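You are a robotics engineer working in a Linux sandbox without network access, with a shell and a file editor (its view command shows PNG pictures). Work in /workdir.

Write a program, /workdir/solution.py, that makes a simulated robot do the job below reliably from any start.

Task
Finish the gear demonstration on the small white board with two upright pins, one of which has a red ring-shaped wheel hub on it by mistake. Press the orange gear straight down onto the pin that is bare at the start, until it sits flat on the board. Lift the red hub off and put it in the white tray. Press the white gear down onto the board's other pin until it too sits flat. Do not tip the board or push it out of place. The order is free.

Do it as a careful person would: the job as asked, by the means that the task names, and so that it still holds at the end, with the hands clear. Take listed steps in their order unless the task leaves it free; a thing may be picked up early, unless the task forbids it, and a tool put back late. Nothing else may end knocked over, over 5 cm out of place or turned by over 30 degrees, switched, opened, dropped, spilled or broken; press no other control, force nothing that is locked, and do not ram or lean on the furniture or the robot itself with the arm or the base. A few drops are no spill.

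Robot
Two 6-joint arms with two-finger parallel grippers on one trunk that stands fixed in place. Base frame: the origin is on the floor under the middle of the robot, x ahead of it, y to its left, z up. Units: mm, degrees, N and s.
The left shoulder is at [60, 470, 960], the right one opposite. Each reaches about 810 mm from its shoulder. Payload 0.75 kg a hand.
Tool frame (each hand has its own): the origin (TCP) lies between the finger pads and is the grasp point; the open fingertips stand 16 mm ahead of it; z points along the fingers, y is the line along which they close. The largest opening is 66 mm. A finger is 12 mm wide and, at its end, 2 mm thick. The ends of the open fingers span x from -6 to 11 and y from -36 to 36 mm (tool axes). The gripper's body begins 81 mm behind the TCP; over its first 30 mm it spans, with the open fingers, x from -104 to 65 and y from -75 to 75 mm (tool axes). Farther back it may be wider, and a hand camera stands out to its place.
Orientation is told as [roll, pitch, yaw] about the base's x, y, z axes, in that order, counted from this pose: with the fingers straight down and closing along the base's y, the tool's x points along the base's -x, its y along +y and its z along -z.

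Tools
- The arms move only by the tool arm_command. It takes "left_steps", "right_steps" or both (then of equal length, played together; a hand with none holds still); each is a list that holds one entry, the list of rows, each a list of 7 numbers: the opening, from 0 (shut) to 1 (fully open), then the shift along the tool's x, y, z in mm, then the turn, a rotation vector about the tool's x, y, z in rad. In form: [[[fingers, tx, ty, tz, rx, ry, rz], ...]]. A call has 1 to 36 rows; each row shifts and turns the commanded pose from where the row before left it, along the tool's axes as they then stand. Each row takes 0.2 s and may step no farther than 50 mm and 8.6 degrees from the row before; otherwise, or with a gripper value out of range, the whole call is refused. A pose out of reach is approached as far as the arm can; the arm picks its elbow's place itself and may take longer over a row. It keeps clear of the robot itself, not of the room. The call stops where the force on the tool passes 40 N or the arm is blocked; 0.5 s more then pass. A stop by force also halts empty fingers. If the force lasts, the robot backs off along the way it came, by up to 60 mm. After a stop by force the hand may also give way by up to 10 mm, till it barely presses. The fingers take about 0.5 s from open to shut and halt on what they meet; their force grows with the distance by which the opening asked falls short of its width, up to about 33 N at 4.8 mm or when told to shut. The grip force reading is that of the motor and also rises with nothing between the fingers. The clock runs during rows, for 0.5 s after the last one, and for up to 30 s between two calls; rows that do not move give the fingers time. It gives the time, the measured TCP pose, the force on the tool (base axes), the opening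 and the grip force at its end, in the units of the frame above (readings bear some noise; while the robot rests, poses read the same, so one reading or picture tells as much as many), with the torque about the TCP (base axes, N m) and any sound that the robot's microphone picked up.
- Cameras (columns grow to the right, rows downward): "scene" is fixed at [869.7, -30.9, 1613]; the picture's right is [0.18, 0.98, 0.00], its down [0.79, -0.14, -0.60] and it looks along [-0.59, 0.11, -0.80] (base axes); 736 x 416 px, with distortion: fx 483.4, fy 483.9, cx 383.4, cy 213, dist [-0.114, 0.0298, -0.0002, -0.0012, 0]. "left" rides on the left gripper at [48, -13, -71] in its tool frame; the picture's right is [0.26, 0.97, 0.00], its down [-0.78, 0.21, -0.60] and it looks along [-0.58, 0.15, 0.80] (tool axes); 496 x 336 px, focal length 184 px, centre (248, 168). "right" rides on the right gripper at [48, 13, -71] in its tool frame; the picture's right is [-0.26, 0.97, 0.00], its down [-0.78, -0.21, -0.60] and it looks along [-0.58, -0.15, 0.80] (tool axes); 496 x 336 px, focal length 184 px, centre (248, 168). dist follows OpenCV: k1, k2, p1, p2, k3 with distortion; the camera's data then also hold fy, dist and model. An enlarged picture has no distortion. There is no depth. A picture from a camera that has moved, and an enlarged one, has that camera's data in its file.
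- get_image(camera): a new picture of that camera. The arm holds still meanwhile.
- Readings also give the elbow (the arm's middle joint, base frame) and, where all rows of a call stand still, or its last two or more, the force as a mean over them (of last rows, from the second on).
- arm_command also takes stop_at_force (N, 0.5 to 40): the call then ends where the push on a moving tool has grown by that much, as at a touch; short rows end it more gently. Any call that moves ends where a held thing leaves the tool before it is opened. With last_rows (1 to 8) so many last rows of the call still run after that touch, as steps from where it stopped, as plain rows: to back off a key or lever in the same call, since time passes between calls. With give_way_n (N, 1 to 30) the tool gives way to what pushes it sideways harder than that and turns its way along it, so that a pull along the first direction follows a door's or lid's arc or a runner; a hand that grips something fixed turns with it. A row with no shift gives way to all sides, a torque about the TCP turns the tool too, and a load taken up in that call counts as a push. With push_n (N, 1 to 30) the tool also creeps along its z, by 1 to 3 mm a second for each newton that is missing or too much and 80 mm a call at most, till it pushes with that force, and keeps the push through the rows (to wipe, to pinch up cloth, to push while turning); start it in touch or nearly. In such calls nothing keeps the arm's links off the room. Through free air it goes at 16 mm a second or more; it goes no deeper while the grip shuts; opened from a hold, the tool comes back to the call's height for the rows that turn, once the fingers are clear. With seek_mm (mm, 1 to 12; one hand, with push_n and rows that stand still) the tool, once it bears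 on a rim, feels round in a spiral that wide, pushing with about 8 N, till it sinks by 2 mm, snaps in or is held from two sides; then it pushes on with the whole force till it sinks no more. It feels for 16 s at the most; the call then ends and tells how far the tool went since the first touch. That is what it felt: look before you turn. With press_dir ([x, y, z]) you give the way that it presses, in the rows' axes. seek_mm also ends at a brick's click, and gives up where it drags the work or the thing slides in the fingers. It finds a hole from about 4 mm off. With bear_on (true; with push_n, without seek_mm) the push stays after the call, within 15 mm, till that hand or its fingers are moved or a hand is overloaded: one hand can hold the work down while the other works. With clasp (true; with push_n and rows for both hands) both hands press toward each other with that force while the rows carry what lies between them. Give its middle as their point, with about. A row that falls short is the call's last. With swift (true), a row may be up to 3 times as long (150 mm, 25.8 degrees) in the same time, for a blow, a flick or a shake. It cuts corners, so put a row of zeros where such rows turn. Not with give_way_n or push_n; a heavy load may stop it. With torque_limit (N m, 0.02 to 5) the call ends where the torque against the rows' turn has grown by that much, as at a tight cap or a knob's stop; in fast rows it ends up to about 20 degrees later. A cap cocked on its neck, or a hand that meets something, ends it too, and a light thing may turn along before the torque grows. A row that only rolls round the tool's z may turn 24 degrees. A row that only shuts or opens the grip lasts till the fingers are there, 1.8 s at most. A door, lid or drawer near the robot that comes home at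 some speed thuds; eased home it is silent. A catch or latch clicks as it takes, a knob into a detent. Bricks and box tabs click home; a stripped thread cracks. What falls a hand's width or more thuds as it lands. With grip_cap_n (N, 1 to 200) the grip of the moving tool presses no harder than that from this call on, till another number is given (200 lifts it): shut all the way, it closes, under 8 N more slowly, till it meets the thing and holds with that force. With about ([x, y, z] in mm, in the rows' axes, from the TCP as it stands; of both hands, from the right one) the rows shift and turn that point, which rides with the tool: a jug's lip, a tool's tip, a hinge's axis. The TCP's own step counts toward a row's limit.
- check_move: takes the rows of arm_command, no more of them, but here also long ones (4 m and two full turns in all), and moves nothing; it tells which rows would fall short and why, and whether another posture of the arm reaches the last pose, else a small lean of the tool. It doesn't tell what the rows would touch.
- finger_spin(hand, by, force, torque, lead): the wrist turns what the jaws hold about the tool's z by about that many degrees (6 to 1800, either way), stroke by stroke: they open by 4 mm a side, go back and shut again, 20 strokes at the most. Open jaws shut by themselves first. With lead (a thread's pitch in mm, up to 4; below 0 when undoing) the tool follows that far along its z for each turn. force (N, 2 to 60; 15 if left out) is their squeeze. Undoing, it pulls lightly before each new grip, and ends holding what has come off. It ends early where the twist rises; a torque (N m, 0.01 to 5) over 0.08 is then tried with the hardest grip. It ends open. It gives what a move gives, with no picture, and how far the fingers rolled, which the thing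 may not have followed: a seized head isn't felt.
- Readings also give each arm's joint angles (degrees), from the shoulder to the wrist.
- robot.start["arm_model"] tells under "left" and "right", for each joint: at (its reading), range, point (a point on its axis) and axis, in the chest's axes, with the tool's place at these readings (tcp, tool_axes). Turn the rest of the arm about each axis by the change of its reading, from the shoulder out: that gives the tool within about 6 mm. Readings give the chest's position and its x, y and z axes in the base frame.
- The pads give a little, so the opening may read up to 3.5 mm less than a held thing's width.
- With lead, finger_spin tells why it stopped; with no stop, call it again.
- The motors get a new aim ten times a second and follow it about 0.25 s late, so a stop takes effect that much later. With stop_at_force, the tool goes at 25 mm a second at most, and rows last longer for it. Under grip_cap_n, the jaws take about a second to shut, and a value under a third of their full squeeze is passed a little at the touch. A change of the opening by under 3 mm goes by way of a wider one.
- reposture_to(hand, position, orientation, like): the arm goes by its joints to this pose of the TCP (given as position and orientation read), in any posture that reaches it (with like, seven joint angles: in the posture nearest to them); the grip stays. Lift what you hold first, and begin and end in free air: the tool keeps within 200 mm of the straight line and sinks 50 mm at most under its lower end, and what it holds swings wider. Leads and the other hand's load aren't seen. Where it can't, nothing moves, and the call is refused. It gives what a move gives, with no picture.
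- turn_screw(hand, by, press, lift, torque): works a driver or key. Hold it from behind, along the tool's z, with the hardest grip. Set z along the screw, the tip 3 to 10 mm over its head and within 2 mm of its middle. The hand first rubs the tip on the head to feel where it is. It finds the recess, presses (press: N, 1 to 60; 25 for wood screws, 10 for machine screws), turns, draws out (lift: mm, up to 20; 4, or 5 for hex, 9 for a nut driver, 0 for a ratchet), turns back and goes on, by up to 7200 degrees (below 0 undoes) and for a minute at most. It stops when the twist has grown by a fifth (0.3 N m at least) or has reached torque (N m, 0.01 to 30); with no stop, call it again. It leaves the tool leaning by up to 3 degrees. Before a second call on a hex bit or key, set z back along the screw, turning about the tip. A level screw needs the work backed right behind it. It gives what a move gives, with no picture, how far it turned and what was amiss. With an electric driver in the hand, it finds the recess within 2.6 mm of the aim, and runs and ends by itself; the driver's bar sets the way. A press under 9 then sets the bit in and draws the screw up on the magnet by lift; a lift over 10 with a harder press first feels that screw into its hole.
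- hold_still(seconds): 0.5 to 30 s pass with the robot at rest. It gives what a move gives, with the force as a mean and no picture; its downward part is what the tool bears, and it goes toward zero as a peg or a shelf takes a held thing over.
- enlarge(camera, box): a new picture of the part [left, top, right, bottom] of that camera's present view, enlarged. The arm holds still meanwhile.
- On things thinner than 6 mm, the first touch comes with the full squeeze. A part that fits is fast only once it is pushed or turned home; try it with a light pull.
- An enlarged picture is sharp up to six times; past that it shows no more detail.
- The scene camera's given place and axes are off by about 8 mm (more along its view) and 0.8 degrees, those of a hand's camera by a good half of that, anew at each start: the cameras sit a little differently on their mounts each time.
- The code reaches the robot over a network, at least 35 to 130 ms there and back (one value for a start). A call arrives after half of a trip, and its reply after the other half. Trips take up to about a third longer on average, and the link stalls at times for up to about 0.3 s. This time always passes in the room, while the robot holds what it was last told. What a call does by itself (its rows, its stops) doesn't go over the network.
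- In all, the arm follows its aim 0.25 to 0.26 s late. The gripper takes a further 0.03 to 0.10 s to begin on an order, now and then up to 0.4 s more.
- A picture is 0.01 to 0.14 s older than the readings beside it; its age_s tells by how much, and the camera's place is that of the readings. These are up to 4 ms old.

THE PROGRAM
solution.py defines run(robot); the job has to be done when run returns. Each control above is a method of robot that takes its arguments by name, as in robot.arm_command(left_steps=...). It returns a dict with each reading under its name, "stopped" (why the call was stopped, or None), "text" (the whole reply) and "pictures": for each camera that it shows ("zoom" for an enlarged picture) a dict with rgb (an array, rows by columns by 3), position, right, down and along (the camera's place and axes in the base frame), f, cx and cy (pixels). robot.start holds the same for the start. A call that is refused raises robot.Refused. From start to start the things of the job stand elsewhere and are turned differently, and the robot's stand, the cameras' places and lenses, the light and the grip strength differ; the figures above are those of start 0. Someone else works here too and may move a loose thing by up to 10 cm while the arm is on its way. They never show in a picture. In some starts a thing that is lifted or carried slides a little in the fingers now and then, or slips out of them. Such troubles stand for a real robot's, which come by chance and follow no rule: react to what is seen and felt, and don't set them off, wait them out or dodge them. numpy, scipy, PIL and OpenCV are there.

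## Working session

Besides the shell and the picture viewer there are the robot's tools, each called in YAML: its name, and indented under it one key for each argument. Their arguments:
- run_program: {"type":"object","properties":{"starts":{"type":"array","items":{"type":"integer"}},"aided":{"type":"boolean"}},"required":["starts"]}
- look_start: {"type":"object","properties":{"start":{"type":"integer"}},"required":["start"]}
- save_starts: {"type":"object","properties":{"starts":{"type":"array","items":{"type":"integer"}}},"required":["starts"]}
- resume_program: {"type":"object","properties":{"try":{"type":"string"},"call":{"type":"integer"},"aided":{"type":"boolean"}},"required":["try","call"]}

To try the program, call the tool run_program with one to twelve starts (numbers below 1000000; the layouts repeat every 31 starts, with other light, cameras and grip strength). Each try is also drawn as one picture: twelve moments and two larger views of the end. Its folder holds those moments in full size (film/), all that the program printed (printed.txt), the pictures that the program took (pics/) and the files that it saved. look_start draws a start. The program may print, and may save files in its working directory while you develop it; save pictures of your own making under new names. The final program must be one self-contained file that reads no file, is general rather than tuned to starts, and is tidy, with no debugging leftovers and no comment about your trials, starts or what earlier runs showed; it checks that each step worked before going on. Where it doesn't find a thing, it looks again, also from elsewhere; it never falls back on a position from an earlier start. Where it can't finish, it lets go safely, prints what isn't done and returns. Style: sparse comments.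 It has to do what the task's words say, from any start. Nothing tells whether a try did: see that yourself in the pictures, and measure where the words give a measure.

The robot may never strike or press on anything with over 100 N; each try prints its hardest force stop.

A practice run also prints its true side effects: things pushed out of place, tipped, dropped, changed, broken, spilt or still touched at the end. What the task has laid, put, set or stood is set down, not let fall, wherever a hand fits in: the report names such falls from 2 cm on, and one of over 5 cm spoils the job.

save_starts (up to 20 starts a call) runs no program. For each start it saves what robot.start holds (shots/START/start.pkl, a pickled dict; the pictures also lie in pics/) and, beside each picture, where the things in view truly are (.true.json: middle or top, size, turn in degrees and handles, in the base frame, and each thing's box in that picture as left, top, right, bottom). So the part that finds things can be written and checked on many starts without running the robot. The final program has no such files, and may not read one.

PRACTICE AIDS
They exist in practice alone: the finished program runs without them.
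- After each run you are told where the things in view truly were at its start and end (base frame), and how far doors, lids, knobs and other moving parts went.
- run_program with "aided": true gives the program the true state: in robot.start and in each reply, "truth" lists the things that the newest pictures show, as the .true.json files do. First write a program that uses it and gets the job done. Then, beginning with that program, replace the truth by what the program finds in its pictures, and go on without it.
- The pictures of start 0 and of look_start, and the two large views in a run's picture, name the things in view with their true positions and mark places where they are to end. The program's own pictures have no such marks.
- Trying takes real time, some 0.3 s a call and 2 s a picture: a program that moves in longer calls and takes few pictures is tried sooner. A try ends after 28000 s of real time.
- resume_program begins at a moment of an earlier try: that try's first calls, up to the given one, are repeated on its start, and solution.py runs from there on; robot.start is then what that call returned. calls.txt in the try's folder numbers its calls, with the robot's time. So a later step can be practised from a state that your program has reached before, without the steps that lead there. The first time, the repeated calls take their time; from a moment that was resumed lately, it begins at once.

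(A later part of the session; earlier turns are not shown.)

```bash
cd /workdir; ls -la . dev src runs; cat src/a_vision.py
```

```text
.:
total 44
drwxr-xr-x  9 agent agent 4096 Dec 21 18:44 .
drwxr-xr-x 22 root  root  4096 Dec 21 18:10 ..
drwxr-xr-x  2 agent agent 4096 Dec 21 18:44 dev
drwxr-xr-x  2 agent agent 4096 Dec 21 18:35 out
drwxr-xr-x  2 agent agent 4096 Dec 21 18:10 pics
drwxr-xr-x  6 agent agent 4096 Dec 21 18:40 runs
drwxr-xr-x 33 agent agent 4096 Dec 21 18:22 shots
-rw-r--r--  1 agent agent 4121 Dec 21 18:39 solution.py
drwxr-xr-x  2 agent agent 4096 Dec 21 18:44 src
drwxr-xr-x  3 agent agent 4096 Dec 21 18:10 start0

dev:
total 52
drwxr-xr-x 2 agent agent 4096 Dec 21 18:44 .
drwxr-xr-x 9 agent agent 4096 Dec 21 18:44 ..
-rw-r--r-- 1 agent agent 2683 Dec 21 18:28 base.py
-rw-r--r-- 1 agent agent  884 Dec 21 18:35 board0.py
-rw-r--r-- 1 agent agent 1847 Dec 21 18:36 board1.py
-rw-r--r-- 1 agent agent 1736 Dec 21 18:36 fing0.py
-rw-r--r-- 1 agent agent 1636 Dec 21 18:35 gear0.py
-rw-r--r-- 1 agent agent  865 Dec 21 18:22 list.py
-rw-r--r-- 1 agent agent  929 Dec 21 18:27 pnp0.py
-rw-r--r-- 1 agent agent  907 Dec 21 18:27 reach.py
-rw-r--r-- 1 agent agent  780 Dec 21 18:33 sweep.py
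-rw-r--r-- 1 agent agent  910 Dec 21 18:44 t_scene.py
-rw-r--r-- 1 agent agent 2829 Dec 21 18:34 vis0.py

runs:
total 24
drwxr-xr-x 6 agent agent 4096 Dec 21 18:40 .
drwxr-xr-x 9 agent agent 4096 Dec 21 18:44 ..
drwxr-xr-x 4 agent agent 4096 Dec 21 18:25 003_start0
drwxr-xr-x 4 agent agent 4096 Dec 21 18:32 004_start0
drwxr-xr-x 4 agent agent 4096 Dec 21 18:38 005_start0
drwxr-xr-x 4 agent agent 4096 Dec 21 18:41 006_start0

src:
total 28
drwxr-xr-x 2 agent agent  4096 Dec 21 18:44 .
drwxr-xr-x 9 agent agent  4096 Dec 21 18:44 ..
-rw-r--r-- 1 agent agent 17399 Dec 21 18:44 a_vision.py
"""Finish the gear demonstration: red hub into the tray, both gears onto their pins.

The arm's readings are some millimetres and degrees off, so every grasp and fit is
steered by the hand camera, by fitting the known outlines of the parts to its pictures.
Lengths are in mm, angles in degrees unless they go through numpy.
"""
import cv2
import numpy as np
from scipy.spatial.transform import Rotation

UP = np.array([0.0, 0.0, 1.0])
TABLE_Z = 900.0

TEETH = 16
GEAR_ROOT, GEAR_TIP, GEAR_HEIGHT = 25.0, 31.4, 9.0
BOSS_RADIUS, BOSS_HEIGHT, BORE_RADIUS = 9.1, 13.0, 4.5
HUB_RADIUS, HUB_HOLE, HUB_HEIGHT = 26.0, 12.0, 11.0
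BOARD_HALF, BOARD_HEIGHT = (70.0, 40.0), 8.0
PIN_X, PIN_RADIUS, PIN_TOP = (-30.0, 28.0), 3.5, 26.0
TRAY_HALF, TRAY_HEIGHT, TRAY_WALL, TRAY_FLOOR = (85.0, 60.0), 22.0, 3.0, 3.0
TIP_CORNER = np.array([8.5, 0.0, 16.0])


class Failure(Exception):
    """A step could not be done."""


# ---------------------------------------------------------------- geometry

def turn(axis, degrees):
    return Rotation.from_euler(axis, degrees, degrees=True).as_matrix()


def from_rotvec(vector):
    return Rotation.from_rotvec(vector).as_matrix()


def to_rotvec(matrix):
    return Rotation.from_matrix(matrix).as_rotvec()


def wrap(angle, period=360.0):
    return (angle + period / 2) % period - period / 2


def heading(vector):
    return float(np.degrees(np.arctan2(vector[1], vector[0])))


def gap(a, b):
    """Horizontal distance."""
    return float(np.hypot(a[0] - b[0], a[1] - b[1]))


class Pose:
    def __init__(self, t=(0, 0, 0), R=np.eye(3)):
        self.t = np.array(t, float)
        self.R = np.array(R, float)

    @classmethod
    def flat(cls, x, y, z=TABLE_Z, yaw=0.0):
        return cls((x, y, z), turn("z", yaw))

    def __matmul__(self, other):
        if isinstance(other, Pose):
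            return Pose(self.R @ other.t + self.t, self.R @ other.R)
        return np.asarray(other, float) @ self.R.T + self.t

    def inverse(self):
        return Pose(-self.R.T @ self.t, self.R.T)

    def shifted(self, shift):
        return Pose(self.t + shift, self.R)

    def spun(self, degrees):
        return Pose(self.t, self.R @ turn("z", degrees))

    @property
    def yaw(self):
        return heading(self.R[:, 0])

    @property
    def tilt(self):
        return float(np.degrees(np.arccos(np.clip(self.R[2, 2], -1, 1))))


# ---------------------------------------------------------------- outlines
# An outline is an array of rows (point, tangent) in the part's own frame, whose origin
# is the middle of its underside. It depends on the eye's place in that frame.

def line(a, b, count, margin=0.1):
    a, b = np.array(a, float), np.array(b, float)
    share = np.linspace(margin, 1 - margin, count)[:, None] if count > 1 else np.array([[0.5]])
    return np.hstack([a + (b - a) * share, np.tile((b - a) / np.linalg.norm(b - a), (count, 1))])


def arc(centre, radius, count, middle=0.0, span=360.0):
    angle = np.radians(middle + span * ((np.arange(count) + 0.5) / count - 0.5))
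    c, s, zero = np.cos(angle), np.sin(angle), np.zeros(count)
    return np.hstack([np.array(centre) + radius * np.c_[c, s, zero], np.c_[-s, c, zero]])


def corners(half, z):
    return np.array([[-1, -1, 0], [1, -1, 0], [1, 1, 0], [-1, 1, 0]]) * [*half, 0] + z * UP


def tooth_rim():
    root, tip = np.array([GEAR_ROOT, 3.94, GEAR_HEIGHT]), np.array([GEAR_TIP, 1.72, GEAR_HEIGHT])
    mirror = np.array([1, -1, 1])
    tooth = np.vstack([line(root * mirror, tip * mirror, 4, 0.25), line(tip * mirror, tip, 2, 0.38),
                       line(tip, root, 4, 0.25),
                       line(root, turn("z", 360 / TEETH) @ (root * mirror), 1)])
    return np.vstack([(tooth.reshape(-1, 3) @ turn("z", k * 360 / TEETH).T).reshape(-1, 6)
                      for k in range(TEETH)])


TOOTH_RIM = tooth_rim()


def gear_outline(eye):
    return np.vstack([TOOTH_RIM, arc(BOSS_HEIGHT * UP, BORE_RADIUS, 20),
                      arc(BOSS_HEIGHT * UP, BOSS_RADIUS, 14, heading(eye), 170)])


def hub_outline(eye):
    return np.vstack([arc(HUB_HEIGHT * UP, HUB_RADIUS, 72), arc(HUB_HEIGHT * UP, HUB_HOLE, 28),
                      arc(0 * UP, HUB_RADIUS, 20, heading(eye), 100)])


def pin_outline(eye, lowest=BOARD_HEIGHT):
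    side = turn("z", heading(eye)) @ [0, PIN_RADIUS, 0]
    return np.vstack([arc(PIN_TOP * UP, PIN_RADIUS, 16)]
                     + [line(s * side + lowest * UP, s * side + PIN_TOP * UP, 10) for s in (-1, 1)])


def board_outline(eye):
    top = corners(BOARD_HALF, BOARD_HEIGHT)
    return np.vstack([line(top[k], top[(k + 1) % 4], (70, 40)[k % 2], 0.03) for k in range(4)])


def tray_outline(eye):
    rim = corners(TRAY_HALF, TRAY_HEIGHT)
    return np.vstack([line(rim[k], rim[(k + 1) % 4], 40, 0.04) for k in range(4)])


def finger_outline(width):
    parts = []
    for s in (-1, 1):
        near = TIP_CORNER + [0, s * (width - 0.5) / 2, 0]
        far, outer = near - [9.9, 0, 0], near + [0, s * 1.5, 0]
        parts += [line(near, far, 14), line(far, far + 20 * np.array([-0.37, s * 0.1, -1]), 14),
                  line(outer, outer + 18 * np.array([0.19, s * 0.48, -1]), 14, 0.15)]
    return np.vstack(parts)


# ---------------------------------------------------------------- pictures

def ramp(value, low, high):
    return np.clip((value - low) / (high - low), 0, 1)


def picture_pose(picture):
    axes = np.column_stack([picture["right"], picture["down"], picture["along"]])
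    return Pose(picture["position"], Rotation.from_matrix(axes).as_matrix())


class View:
    """A picture with its camera."""

    def __init__(self, picture, camera=None):
        self.rgb = np.asarray(picture["rgb"]).astype(np.float32)
        self.camera = camera or picture_pose(picture)
        self.focal = np.array([picture["f"], picture.get("fy", picture["f"])], float)
        self.centre = np.array([picture["cx"], picture["cy"]], float) - 0.5
        self.dist = picture.get("dist")
        self.size = np.array(self.rgb.shape[1::-1])
        smooth = cv2.GaussianBlur(self.rgb, (0, 0), 0.8)
        top = smooth.max(2)
        dark = (top < 0.42 * np.percentile(top, 85)) & (top - smooth.min(2) < 28)
        dark = cv2.morphologyEx(dark.astype(np.uint8), cv2.MORPH_OPEN, np.ones((3, 3), np.uint8))
        _, labels, stats, _ = cv2.connectedComponentsWithStats(dark)
        robot = (dark > 0) & (stats[labels, cv2.CC_STAT_AREA] > 2500)
        free = cv2.copyMakeBorder((~robot[1:-1, 1:-1]).astype(np.uint8), 1, 1, 1, 1, cv2.BORDER_CONSTANT)
        self.room = cv2.distanceTransform(free, cv2.DIST_L2, 3)

    def project(self, points):
        local = (points - self.camera.t) @ self.camera.R
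        xy = local[..., :2] / np.maximum(local[..., 2:], 1e-3)
        xy = np.clip(xy, -50, 50)
        if self.dist is not None:
            k1, k2, p1, p2, k3 = self.dist
            x, y = xy[..., 0], xy[..., 1]
            r2 = np.minimum(x * x + y * y, 1.5)
            gain = 1 + r2 * (k1 + r2 * (k2 + r2 * k3))
            xy = np.stack([x * gain + 2 * p1 * x * y + p2 * (r2 + 2 * x * x),
                           y * gain + p1 * (r2 + 2 * y * y) + 2 * p2 * x * y], -1)
        return xy * self.focal + self.centre

    def scale(self, point):
        """Pixels per mm at a point."""
        return self.focal[0] / max((point - self.camera.t) @ self.camera.R[:, 2], 20.0)

    def sample(self, pixels, image=None, mode=cv2.INTER_LINEAR):
        grid = np.atleast_2d(pixels.astype(np.float32))
        grid = grid[None] if grid.ndim == 2 else grid
        values = cv2.remap(self.rgb if image is None else image, grid[..., 0], grid[..., 1], mode)
        return values[0] if pixels.ndim == 2 else values

    def outline(self, shape, pose, covers=(), margin=2.0):
        """Points, pixels and image normals of the part of an outline that can be seen."""
        rows = shape(pose.inverse() @ self.camera.t)
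        points = pose @ rows[:, :3]
        pixels = self.project(points)
        along = self.project(points + 0.1 * rows[:, 3:] @ pose.R.T) - pixels
        along /= np.linalg.norm(along, axis=1, keepdims=True) + 1e-9
        seen = self.sample(pixels, self.room) > margin
        for cover in covers:
            seen &= ~behind(self.camera.t, points, *cover)
        return points[seen], pixels[seen], along[seen, ::-1] * [1, -1]


def behind(eye, points, pose, radius, height):
    """Which points a disc-shaped part hides from the eye."""
    back = pose.inverse()
    eye, points = back @ eye, back @ points
    hidden = np.zeros(len(points), bool)
    for z in np.linspace(0, height, 4):
        share = (z - eye[2]) / (points[:, 2] - eye[2] - 1e-9)
        cross = eye[:2] + share[:, None] * (points[:, :2] - eye[:2])
        hidden |= (share > 0) & (share < 1.001) & (np.linalg.norm(cross, axis=1) < radius)
    return hidden


class Plan:
    """A view redrawn from above at one height, sorted into the colours of the parts."""
    STEP = 3.0

    def __init__(self, view, middle, half, z):
        self.view, self.z = view, z
        self.xs = np.arange(-half[0], half[0] + 1, self.STEP) + middle[0]
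        self.ys = np.arange(-half[1], half[1] + 1, self.STEP) + middle[1]
        x, y = np.meshgrid(self.xs, self.ys, indexing="ij")
        self.xy = np.dstack([x, y])
        pixels = view.project(np.dstack([x, y, np.full_like(x, z)]))
        self.seen = (view.sample(pixels, view.room) > 1.5).astype(np.float32)
        r, g, b = np.moveaxis(view.sample(pixels) + 4, 2, 0)
        warmth, hue = np.log(r / b), (g - b) / np.maximum(r - b, 1)
        wooden = (self.seen > 0) & (warmth > 0.16) & (warmth < 0.75) & (r > 90)
        if wooden.sum() < 50:
            wooden = np.ones_like(wooden)
        wooden &= r >= np.percentile(r[wooden], 35)
        warmth -= np.median(warmth[wooden])
        light = g / np.median(g[wooden])
        strong = ramp(warmth, 0.35, 0.7) * ramp(r / np.median(r[wooden]), 0.25, 0.4) * self.seen
        self.colour = {
            "white": ramp(-warmth, 0.08, 0.2) * ramp(light, 0.45, 0.7) * self.seen,
            "orange": strong * ramp(hue, 0.22, 0.34) * ramp(-hue, -0.8, -0.7),
            "red": strong * ramp(-hue, -0.28, -0.18),
            "wood": ramp(-abs(warmth), -0.2, -0.12) * ramp(-abs(light - 1), -0.3, -0.2) * self.seen}

    def mean(self, image, mask, least):
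        """Mean of an image under a sliding mask; 0.5 where too little of it is seen."""
        mask = (mask / mask.sum()).astype(np.float32)
        total, seen = (cv2.filter2D(a.astype(np.float32), -1, mask, borderType=cv2.BORDER_CONSTANT)
                       for a in (image, self.seen))
        return (total + 0.5 * np.maximum(least - seen, 0)) / np.maximum(seen, least)

    def stencil(self, reach, yaw=0.0):
        steps = np.arange(-int(reach / self.STEP), int(reach / self.STEP) + 1) * self.STEP
        x, y = np.meshgrid(steps, steps, indexing="ij")
        c, s = np.cos(np.radians(yaw)), np.sin(np.radians(yaw))
        return c * x + s * y, c * y - s * x

    def round_score(self, name):
        radius = np.hypot(*self.stencil(44))
        image = self.colour["red" if name == "hub" else name]
        body, ring = ((15, 24), (31, 38)) if name == "hub" else ((7, 26), (36, 43))
        inside, outside = (self.mean(image, (radius >= a) & (radius <= b), 0.6) for a, b in (body, ring))
        return inside - (1.0 if name == "white" else 1.5) * outside

    def box_score(self, name, yaw):
        half = BOARD_HALF if name == "board" else TRAY_HALF
        x, y = self.stencil(np.hypot(*half) + 22, yaw)
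        edge = np.maximum(abs(x) - half[0], abs(y) - half[1])
        white = self.colour["white"]
        slack = 4 if name == "board" else 8
        filled = np.maximum(white, self.colour["red"] + self.colour["orange"]).clip(0, 1)
        return (0.5 * self.mean(filled, edge < 0, 0.5) + 0.5 * self.mean(white, (edge < 0) & (edge > -10), 0.5)
                - self.mean(white, (edge > slack) & (edge < slack + 10), 0.5))

    def candidates(self, name, yaws=None, count=3):
        """The likeliest places of a part, best first, as (score, x, y, yaw)."""
        if name in ("board", "tray"):
            yaws = np.arange(-90, 90, 10.0) if yaws is None else np.asarray(yaws)
            scores = np.array([self.box_score(name, yaw) for yaw in yaws])
            score, yaw = scores.max(0), yaws[scores.argmax(0)]
        else:
            score = self.round_score(name)
            yaw = np.zeros_like(score)
        found = []
        for _ in range(count):
            at = np.unravel_index(score.argmax(), score.shape)
            distance = np.linalg.norm(self.xy - self.xy[at], axis=2)
            peak = (distance < 12) & (score > score[at] - 0.03)
            found.append((float(score[at]), *self.xy[peak].mean(0), float(yaw[at])))
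            score = np.where(distance < 40, -1, score)
        return found


# ---------------------------------------------------------------- fitting

class Fit:
    def __init__(self, pose, quality=0.0, count=0, spread=None):
        self.pose, self.quality, self.count, self.spread = pose, quality, count, spread


def find_edges(view, pixels, normals, reach):
    """Offset along each normal of the likeliest edge, and its strength."""
    steps = np.arange(-reach - 1, reach + 1.01, 0.5)
    rays = pixels[:, None] + steps[None, :, None] * normals[:, None]
    sideways = (normals[:, ::-1] * [1, -1])[:, None]
    profile = sum(view.sample(rays + k * sideways, mode=cv2.INTER_CUBIC) for k in (-1, 0, 1)) / 3
    slope = np.linalg.norm(profile[:, 2:] - profile[:, :-2], axis=2)
    slope *= view.sample(rays[:, 1:-1], view.room) > 2
    left, mid, right, steps = slope[:, :-2], slope[:, 1:-1], slope[:, 2:], steps[2:-2]
    peaks = mid * (mid >= left) * (mid >= right) * (left > 0) * (right > 0)
    best = (np.sqrt(peaks) * np.exp(-0.7 * (steps / reach) ** 2)).argmax(1)
    at = np.arange(len(pixels)), best
    fine = 0.25 * (right[at] - left[at]) / np.maximum(2 * mid[at] - left[at] - right[at], 1e-6)
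    return steps[best] + np.clip(fine, -0.5, 0.5), peaks[at]


def refine(views, shape, pose, slack, reaches=(1.5, 1.0, 0.6, 0.4, 0.4), covers=(), prior=None):
    """Fit an outline to the edges near it. slack: how far (x, y, z, tilt, yaw) may be from the prior."""
    prior = prior or pose
    stiffness = np.diag(1 / np.r_[slack[:3], np.radians([slack[3], slack[3], slack[4]])] ** 2)
    fit = Fit(pose)
    for reach in reaches:
        rows, misses, widths, strengths = [], [], [], []
        for view in views:
            width = max(1.5, reach * view.scale(pose.t))
            points, pixels, normals = view.outline(shape, pose, covers, 3.5)
            if not len(points):
                continue
            miss, strength = find_edges(view, pixels, normals, width)
            pull = np.stack([((view.project(points + 0.05 * axis) - pixels) * normals).sum(1) / 0.05
                             for axis in np.eye(3)], 1)
            rows.append(np.hstack([pull, np.cross(points - pose.t, pull)]))
            misses.append(miss)
            strengths.append(strength)
            widths.append(np.full(len(miss), width))
        if sum(map(len, misses)) < 8:
            return Fit(pose)
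        rows, misses, widths, strengths = map(np.concatenate, (rows, misses, widths, strengths))
        drift = np.r_[pose.t - prior.t, to_rotvec(pose.R @ prior.R.T)]
        step = np.zeros(6)
        for round_ in range(6):
            scale = widths * max(0.7 - 0.15 * round_, 0.25)
            weight = ramp(strengths, 2, 10) / (1 + ((misses - rows @ step) / scale) ** 2) ** 2
            normal = (rows.T * weight) @ rows + stiffness
            step = np.linalg.solve(normal, (rows.T * weight) @ misses - stiffness @ drift)
        pose = Pose(pose.t + step[:3], from_rotvec(step[3:]) @ pose.R)
        good = (strengths > 3) & (abs(misses - rows @ step) < np.maximum(0.6, 0.4 * widths))
        fit = Fit(pose, float(good.mean()), int(good.sum()), np.sqrt(np.diag(np.linalg.inv(normal))))
    return fit


def best_matches(view, shape, poses, radius, covers=(), count=3):
    """Slide each pose across the picture; the places where its outline lies best on edges."""
    scale = view.scale(poses[0].t)
    pace = max(1.0, 0.7 * scale)
    smooth = cv2.GaussianBlur(view.rgb, (0, 0), pace)
    gx, gy = (cv2.Sobel(smooth, cv2.CV_32F, dx, 1 - dx) * pace / 8 for dx in (1, 0))
    energy = (gx * gx + gy * gy).sum(2)
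    weight = (view.room > 2 * pace + 1) / ((energy + 1e-6) * (1 + 3.0 / np.sqrt(energy + 1e-6)))
    field = np.dstack([(gx * gx - gy * gy).sum(2) * weight, 2 * (gx * gy).sum(2) * weight]).astype(np.float32)
    steps = np.arange(-np.ceil(radius * scale / pace), np.ceil(radius * scale / pace) + 1) * pace
    shifts = np.stack(np.meshgrid(steps, steps), -1).reshape(-1, 2)
    found = []
    for pose in poses:
        _, pixels, normals = view.outline(shape, pose, covers, -1)
        pixels, normals = pixels[::2], normals[::2]
        if len(pixels) < 8:
            continue
        doubled = np.c_[normals[:, 0] ** 2 - normals[:, 1] ** 2, 2 * normals[:, 0] * normals[:, 1]]
        score = (view.sample(shifts[:, None] + pixels, field) * doubled).sum(2).mean(1)
        best = score.argmax()
        found.append((score[best], pose.shifted(view.camera.R[:, :2] @ shifts[best] / scale)))
    return [pose for _, pose in sorted(found, key=lambda item: -item[0])[:count]]
```

```bash
cd /workdir; cat dev/base.py; cat dev/t_scene.py; cat solution.py; cat shots/0/pics/000_scene.true.json
```

```text
import numpy as np, pickle, cv2, time
from scipy.spatial.transform import Rotation as Rot
R0=np.diag([-1.,1,-1])
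def rpy2R(o): return Rot.from_euler('xyz',o,degrees=True).as_matrix()@R0
def R2rpy(R): return Rot.from_matrix(R@R0).as_euler('xyz',degrees=True)
class Arm:
    def __init__(s,robot,side):
        s.r=robot; s.side=side; s.take(robot.start); s.cp=s.p.copy(); s.cR=s.R.copy(); s.g=1.0
    def take(s,d):
        s.d=d; s.p=np.array(d[s.side+'_position'],float); s.R=rpy2R(d[s.side+'_orientation'])
    def rows(s,p,R,g=None,step=30,hold=1):
        if g is not None: s.g=g
        rv=Rot.from_matrix(s.cR.T@R).as_rotvec()
        n=int(max(1,np.ceil(np.linalg.norm(p-s.cp)/step),np.ceil(np.linalg.norm(rv)/0.12)))
        rows=[]; Rc=s.cR; dR=Rot.from_rotvec(rv/n).as_matrix()
        for i in range(n):
            rows.append([s.g]+list(map(float,Rc.T@(p-s.cp)/n))+list(map(float,rv/n))); Rc=Rc@dR
        rows+= [[s.g,0,0,0,0,0,0]]*hold
        return rows
    def go(s,p,R=None,g=None,step=30,hold=1,**kw):
        p=np.array(p,float); R=s.cR if R is None else R
        rows=s.rows(p,R,g,step,hold)
        d=s.r.arm_command(**{s.side+'_steps':[rows]},**kw)
        s.cp=p; s.cR=R; s.take(d)
        print('go',np.round(p,1),np.round(R2rpy(R),1),'->',s.p,d[s.side+'_orientation'],'err',np.round(s.p-p,1),'F',d[s.side+'_wrist_force'],'w',d[s.side+'_width'],d[s.side+'_grasp_force'],'t',d['time'],d['stopped'],list(d.get('pictures',{})))
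        return d
class Kin:
    def __init__(s,start,side):
        m=start['arm_model'][side]; k=[0,1,3,4,5,6]; c=np.array([0,0,960.])
        s.at=np.radians(np.array(m['at'])[k]); s.pt=np.array(m['point'])[k]+c
        a=np.array(m['axis'])[k]; s.ax=a/np.linalg.norm(a,axis=1)[:,None]
        s.p0=np.array(m['tcp'])+c; s.R0=Rot.from_matrix(np.array(m['tool_axes']).T).as_matrix()
    def fk(s,q,jac=False):
        R=np.eye(3); t=np.zeros(3); A=[];P=[]
        for i in range(6):
            A.append(R@s.ax[i]); P.append(R@s.pt[i]+t)
            Q=Rot.from_rotvec(s.ax[i]*(q[i]-s.at[i])).as_matrix()
            t=t+R@(s.pt[i]-Q@s.pt[i]); R=R@Q
        p=R@s.p0+t
        if jac:
            A=np.array(A); return p,R@s.R0,np.vstack([np.cross(A,p-np.array(P)).T,A.T])
        return p,R@s.R0
    def ik(s,p,R,q):
        q=q.copy()
        for _ in range(30):
            a,B,J=s.fk(q,True); e=np.r_[p-a,Rot.from_matrix(R@B.T).as_rotvec()]
            d=np.linalg.solve(J,e); q+=d*min(1,0.3/np.abs(d).max())
            if np.abs(d).max()<1e-7: break
        return q
def radial(side,p,tilt):
    sh=np.array([60,470 if side=='left' else -470]); az=np.degrees(np.arctan2(p[1]-sh[1],p[0]-sh[0]))
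    return rpy2R([0,-tilt,az])
import sys,json,pickle,time,glob
exec(open('src/a_vision.py').read())
np.set_printoptions(precision=2,suppress=True,linewidth=200)
for s in sorted(int(p.split('/')[1]) for p in glob.glob('shots/*')):
    t=json.load(open(f'shots/{s}/pics/000_scene.true.json'))['things']
    d=pickle.load(open(f'shots/{s}/start.pkl','rb'))
    g=sorted([x['centre'] for x in t if x['name']=='bored gear'],key=lambda c:c[1]); D={x['name']:x.get('centre',x.get('top')) for x in t}
    T=dict(orange=g[0],white=g[1],hub=D['wheel hub'],board=D['gear board'],tray=D['white sorting tray'])
    t0=time.time(); v=View(d['pictures']['scene']); P=Plan(v,(480,0),(270,560),910); o=f'{s:3d} '
    for k,c in T.items():
        C=P.candidates(k); e=gap(C[0][1:3],c)
        o+=f"{k} {C[0][0]:.2f}/{C[1][0]:.2f} e{e:3.0f}{'!!' if e>30 else '  '}"+(f' y{C[0][3]:3.0f} ' if k in('board','tray') else '')
    print(o,round(time.time()-t0,1))
import numpy as np, pickle, cv2, time
from scipy.spatial.transform import Rotation as Rot
R0=np.diag([-1.,1,-1])
def rpy2R(o): return Rot.from_euler('xyz',o,degrees=True).as_matrix()@R0
def R2rpy(R): return Rot.from_matrix(R@R0).as_euler('xyz',degrees=True)
class Arm:
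    def __init__(s,robot,side):
        s.r=robot; s.side=side; s.take(robot.start); s.cp=s.p.copy(); s.cR=s.R.copy(); s.g=1.0
    def take(s,d):
        s.d=d; s.p=np.array(d[s.side+'_position'],float); s.R=rpy2R(d[s.side+'_orientation'])
    def rows(s,p,R,g=None,step=30,hold=1):
        if g is not None: s.g=g
        rv=Rot.from_matrix(s.cR.T@R).as_rotvec()
        n=int(max(1,np.ceil(np.linalg.norm(p-s.cp)/step),np.ceil(np.linalg.norm(rv)/0.12)))
        rows=[]; Rc=s.cR; dR=Rot.from_rotvec(rv/n).as_matrix()
        for i in range(n):
            rows.append([s.g]+list(map(float,Rc.T@(p-s.cp)/n))+list(map(float,rv/n))); Rc=Rc@dR
        rows+= [[s.g,0,0,0,0,0,0]]*hold
        return rows
    def go(s,p,R=None,g=None,step=30,hold=1,**kw):
        p=np.array(p,float); R=s.cR if R is None else R
        rows=s.rows(p,R,g,step,hold)
        d=s.r.arm_command(**{s.side+'_steps':[rows]},**kw)
        s.cp=p; s.cR=R; s.take(d)
        print('go',np.round(p,1),np.round(R2rpy(R),1),'->',s.p,d[s.side+'_orientation'],'err',np.round(s.p-p,1),'F',d[s.side+'_wrist_force'],'w',d[s.side+'_width'],d[s.side+'_grasp_force'],'t',d['time'],d['stopped'],list(d.get('pictures',{})))
        return d
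class Kin:
    def __init__(s,start,side):
        m=start['arm_model'][side]; k=[0,1,3,4,5,6]; c=np.array([0,0,960.])
        s.at=np.radians(np.array(m['at'])[k]); s.pt=np.array(m['point'])[k]+c
        a=np.array(m['axis'])[k]; s.ax=a/np.linalg.norm(a,axis=1)[:,None]
        s.p0=np.array(m['tcp'])+c; s.R0=Rot.from_matrix(np.array(m['tool_axes']).T).as_matrix()
    def fk(s,q,jac=False):
        R=np.eye(3); t=np.zeros(3); A=[];P=[]
        for i in range(6):
            A.append(R@s.ax[i]); P.append(R@s.pt[i]+t)
            Q=Rot.from_rotvec(s.ax[i]*(q[i]-s.at[i])).as_matrix()
            t=t+R@(s.pt[i]-Q@s.pt[i]); R=R@Q
        p=R@s.p0+t
        if jac:
            A=np.array(A); return p,R@s.R0,np.vstack([np.cross(A,p-np.array(P)).T,A.T])
        return p,R@s.R0
    def ik(s,p,R,q):
        q=q.copy()
        for _ in range(30):
            a,B,J=s.fk(q,True); e=np.r_[p-a,Rot.from_matrix(R@B.T).as_rotvec()]
            d=np.linalg.solve(J,e); q+=d*min(1,0.3/np.abs(d).max())
            if np.abs(d).max()<1e-7: break
        return q
def radial(side,p,tilt):
    sh=np.array([60,470 if side=='left' else -470]); az=np.degrees(np.arctan2(p[1]-sh[1],p[0]-sh[0]))
    return rpy2R([0,-tilt,az])
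import io,contextlib
def run(robot):
    np.set_printoptions(precision=2,suppress=True,linewidth=200)
    L=Arm(robot,'left'); K=Kin(robot.start,'left')
    def q(d): return K.ik(np.array(d['left_position']),rpy2R(d['left_orientation']),np.radians(np.array(d['left_joint angles'])[[0,1,3,4,5,6]]))
    def show(tag,d):
        qa=q(d); print(tag,d['time'],np.array(d['left_position'])-L.cp,'lag',np.degrees(K.ik(L.cp,L.cR,qa)-qa),'F',d['left_wrist_force'],d['stopped'] or '')
    def go(tag,*a,**k):
        with contextlib.redirect_stdout(io.StringIO()): d=L.go(*a,**k)
        show(tag,d); return d
    def wait(n):
        for i in range(n): show('   ',robot.hold_still(seconds=0.5))
    p=np.array([470,330,1020.]); R=radial('left',p,20)
    go('out',p,R,hold=0)
    for a in (30,60,30,80,15,30):
        go('down%d'%a,p-[0,0,a],hold=0); go('up%d'%a,p,hold=0)
    d=robot.reposture_to(hand='left',position=list(p-[0,0,50]),orientation=list(R2rpy(R))); L.cp=p-[0,0,50]; show('repost',d)
    for a in (30,60,30):
        go('up',p,hold=0); go('down%d'%a,p-[0,0,a],hold=0)
    go('up',p,hold=0)
    d=robot.reposture_to(hand='left',position=list(p),orientation=list(R2rpy(R))); L.cp=p; show('repost',d)
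    for a in (30,60,115,30,60):
        go('down%d'%a,p-[0,0,a],hold=0); go('up%d'%a,p,hold=0)
    go('close',p,g=0,hold=5); go('open',p,g=1,hold=5)
    for a in (30,60):
        go('down%d'%a,p-[0,0,a],hold=0); go('up%d'%a,p,hold=0)
{"time_s": 0.0, "things": [{"name": "bored gear", "centre": [468.0, 84.0, 904.0], "size": [50.0, 50.0, 9.0], "yaw": -20.0, "tilt": 0, "foot_top_z": [900.0, 909.0], "box": [392, 248, 428, 282]}, {"name": "first gear pin", "top": [533.0, 170.0, 908.0], "size": [20.0, 20.0], "yaw": -90.0}, {"name": "wheel hub", "centre": [591.0, 166.0, 913.0], "size": [52.0, 52.0, 11.0], "yaw": 0.0, "tilt": 0, "foot_top_z": [908.0, 919.0], "box": [461, 303, 495, 338]}, {"name": "white sorting tray", "top": [553.0, -70.0, 903.0], "size": [156.0, 106.0], "yaw": 0.0}, {"name": "bored gear", "centre": [425.0, 253.0, 904.0], "size": [50.0, 50.0, 9.0], "yaw": 84.0, "tilt": 0, "foot_top_z": [900.0, 909.0], "box": [480, 214, 515, 245]}, {"name": "second gear pin", "top": [591.0, 170.0, 908.0], "size": [20.0, 20.0], "yaw": -90.0}, {"name": "gear board", "centre": [563.0, 170.0, 913.0], "size": [140.0, 80.0, 26.0], "yaw": 0.0, "tilt": 0, "foot_top_z": [900.0, 926.0], "box": [439, 264, 512, 353]}, {"name": "sorting tray", "centre": [553.0, -70.0, 911.0], "size": [170.0, 120.0, 22.0], "yaw": 0.0, "tilt": 0, "foot_top_z": [900.0, 922.0], "box": [282, 268, 372, 387]}, {"name": "second island drawer", "centre": [486.0, 351.0, 784.0], "handles": [[336.0, 351.0, 730.0]], "moves": "slides", "axis": [-1.0, 0.0, 0.0], "now": 0.0, "shut_open": [0.0, 312.0]}, {"name": "third island drawer", "centre": [486.0, -233.0, 784.0], "handles": [[336.0, -233.0, 730.0]], "moves": "slides", "axis": [-1.0, 0.0, 0.0], "now": 0.0, "shut_open": [0.0, 312.0]}]}
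```

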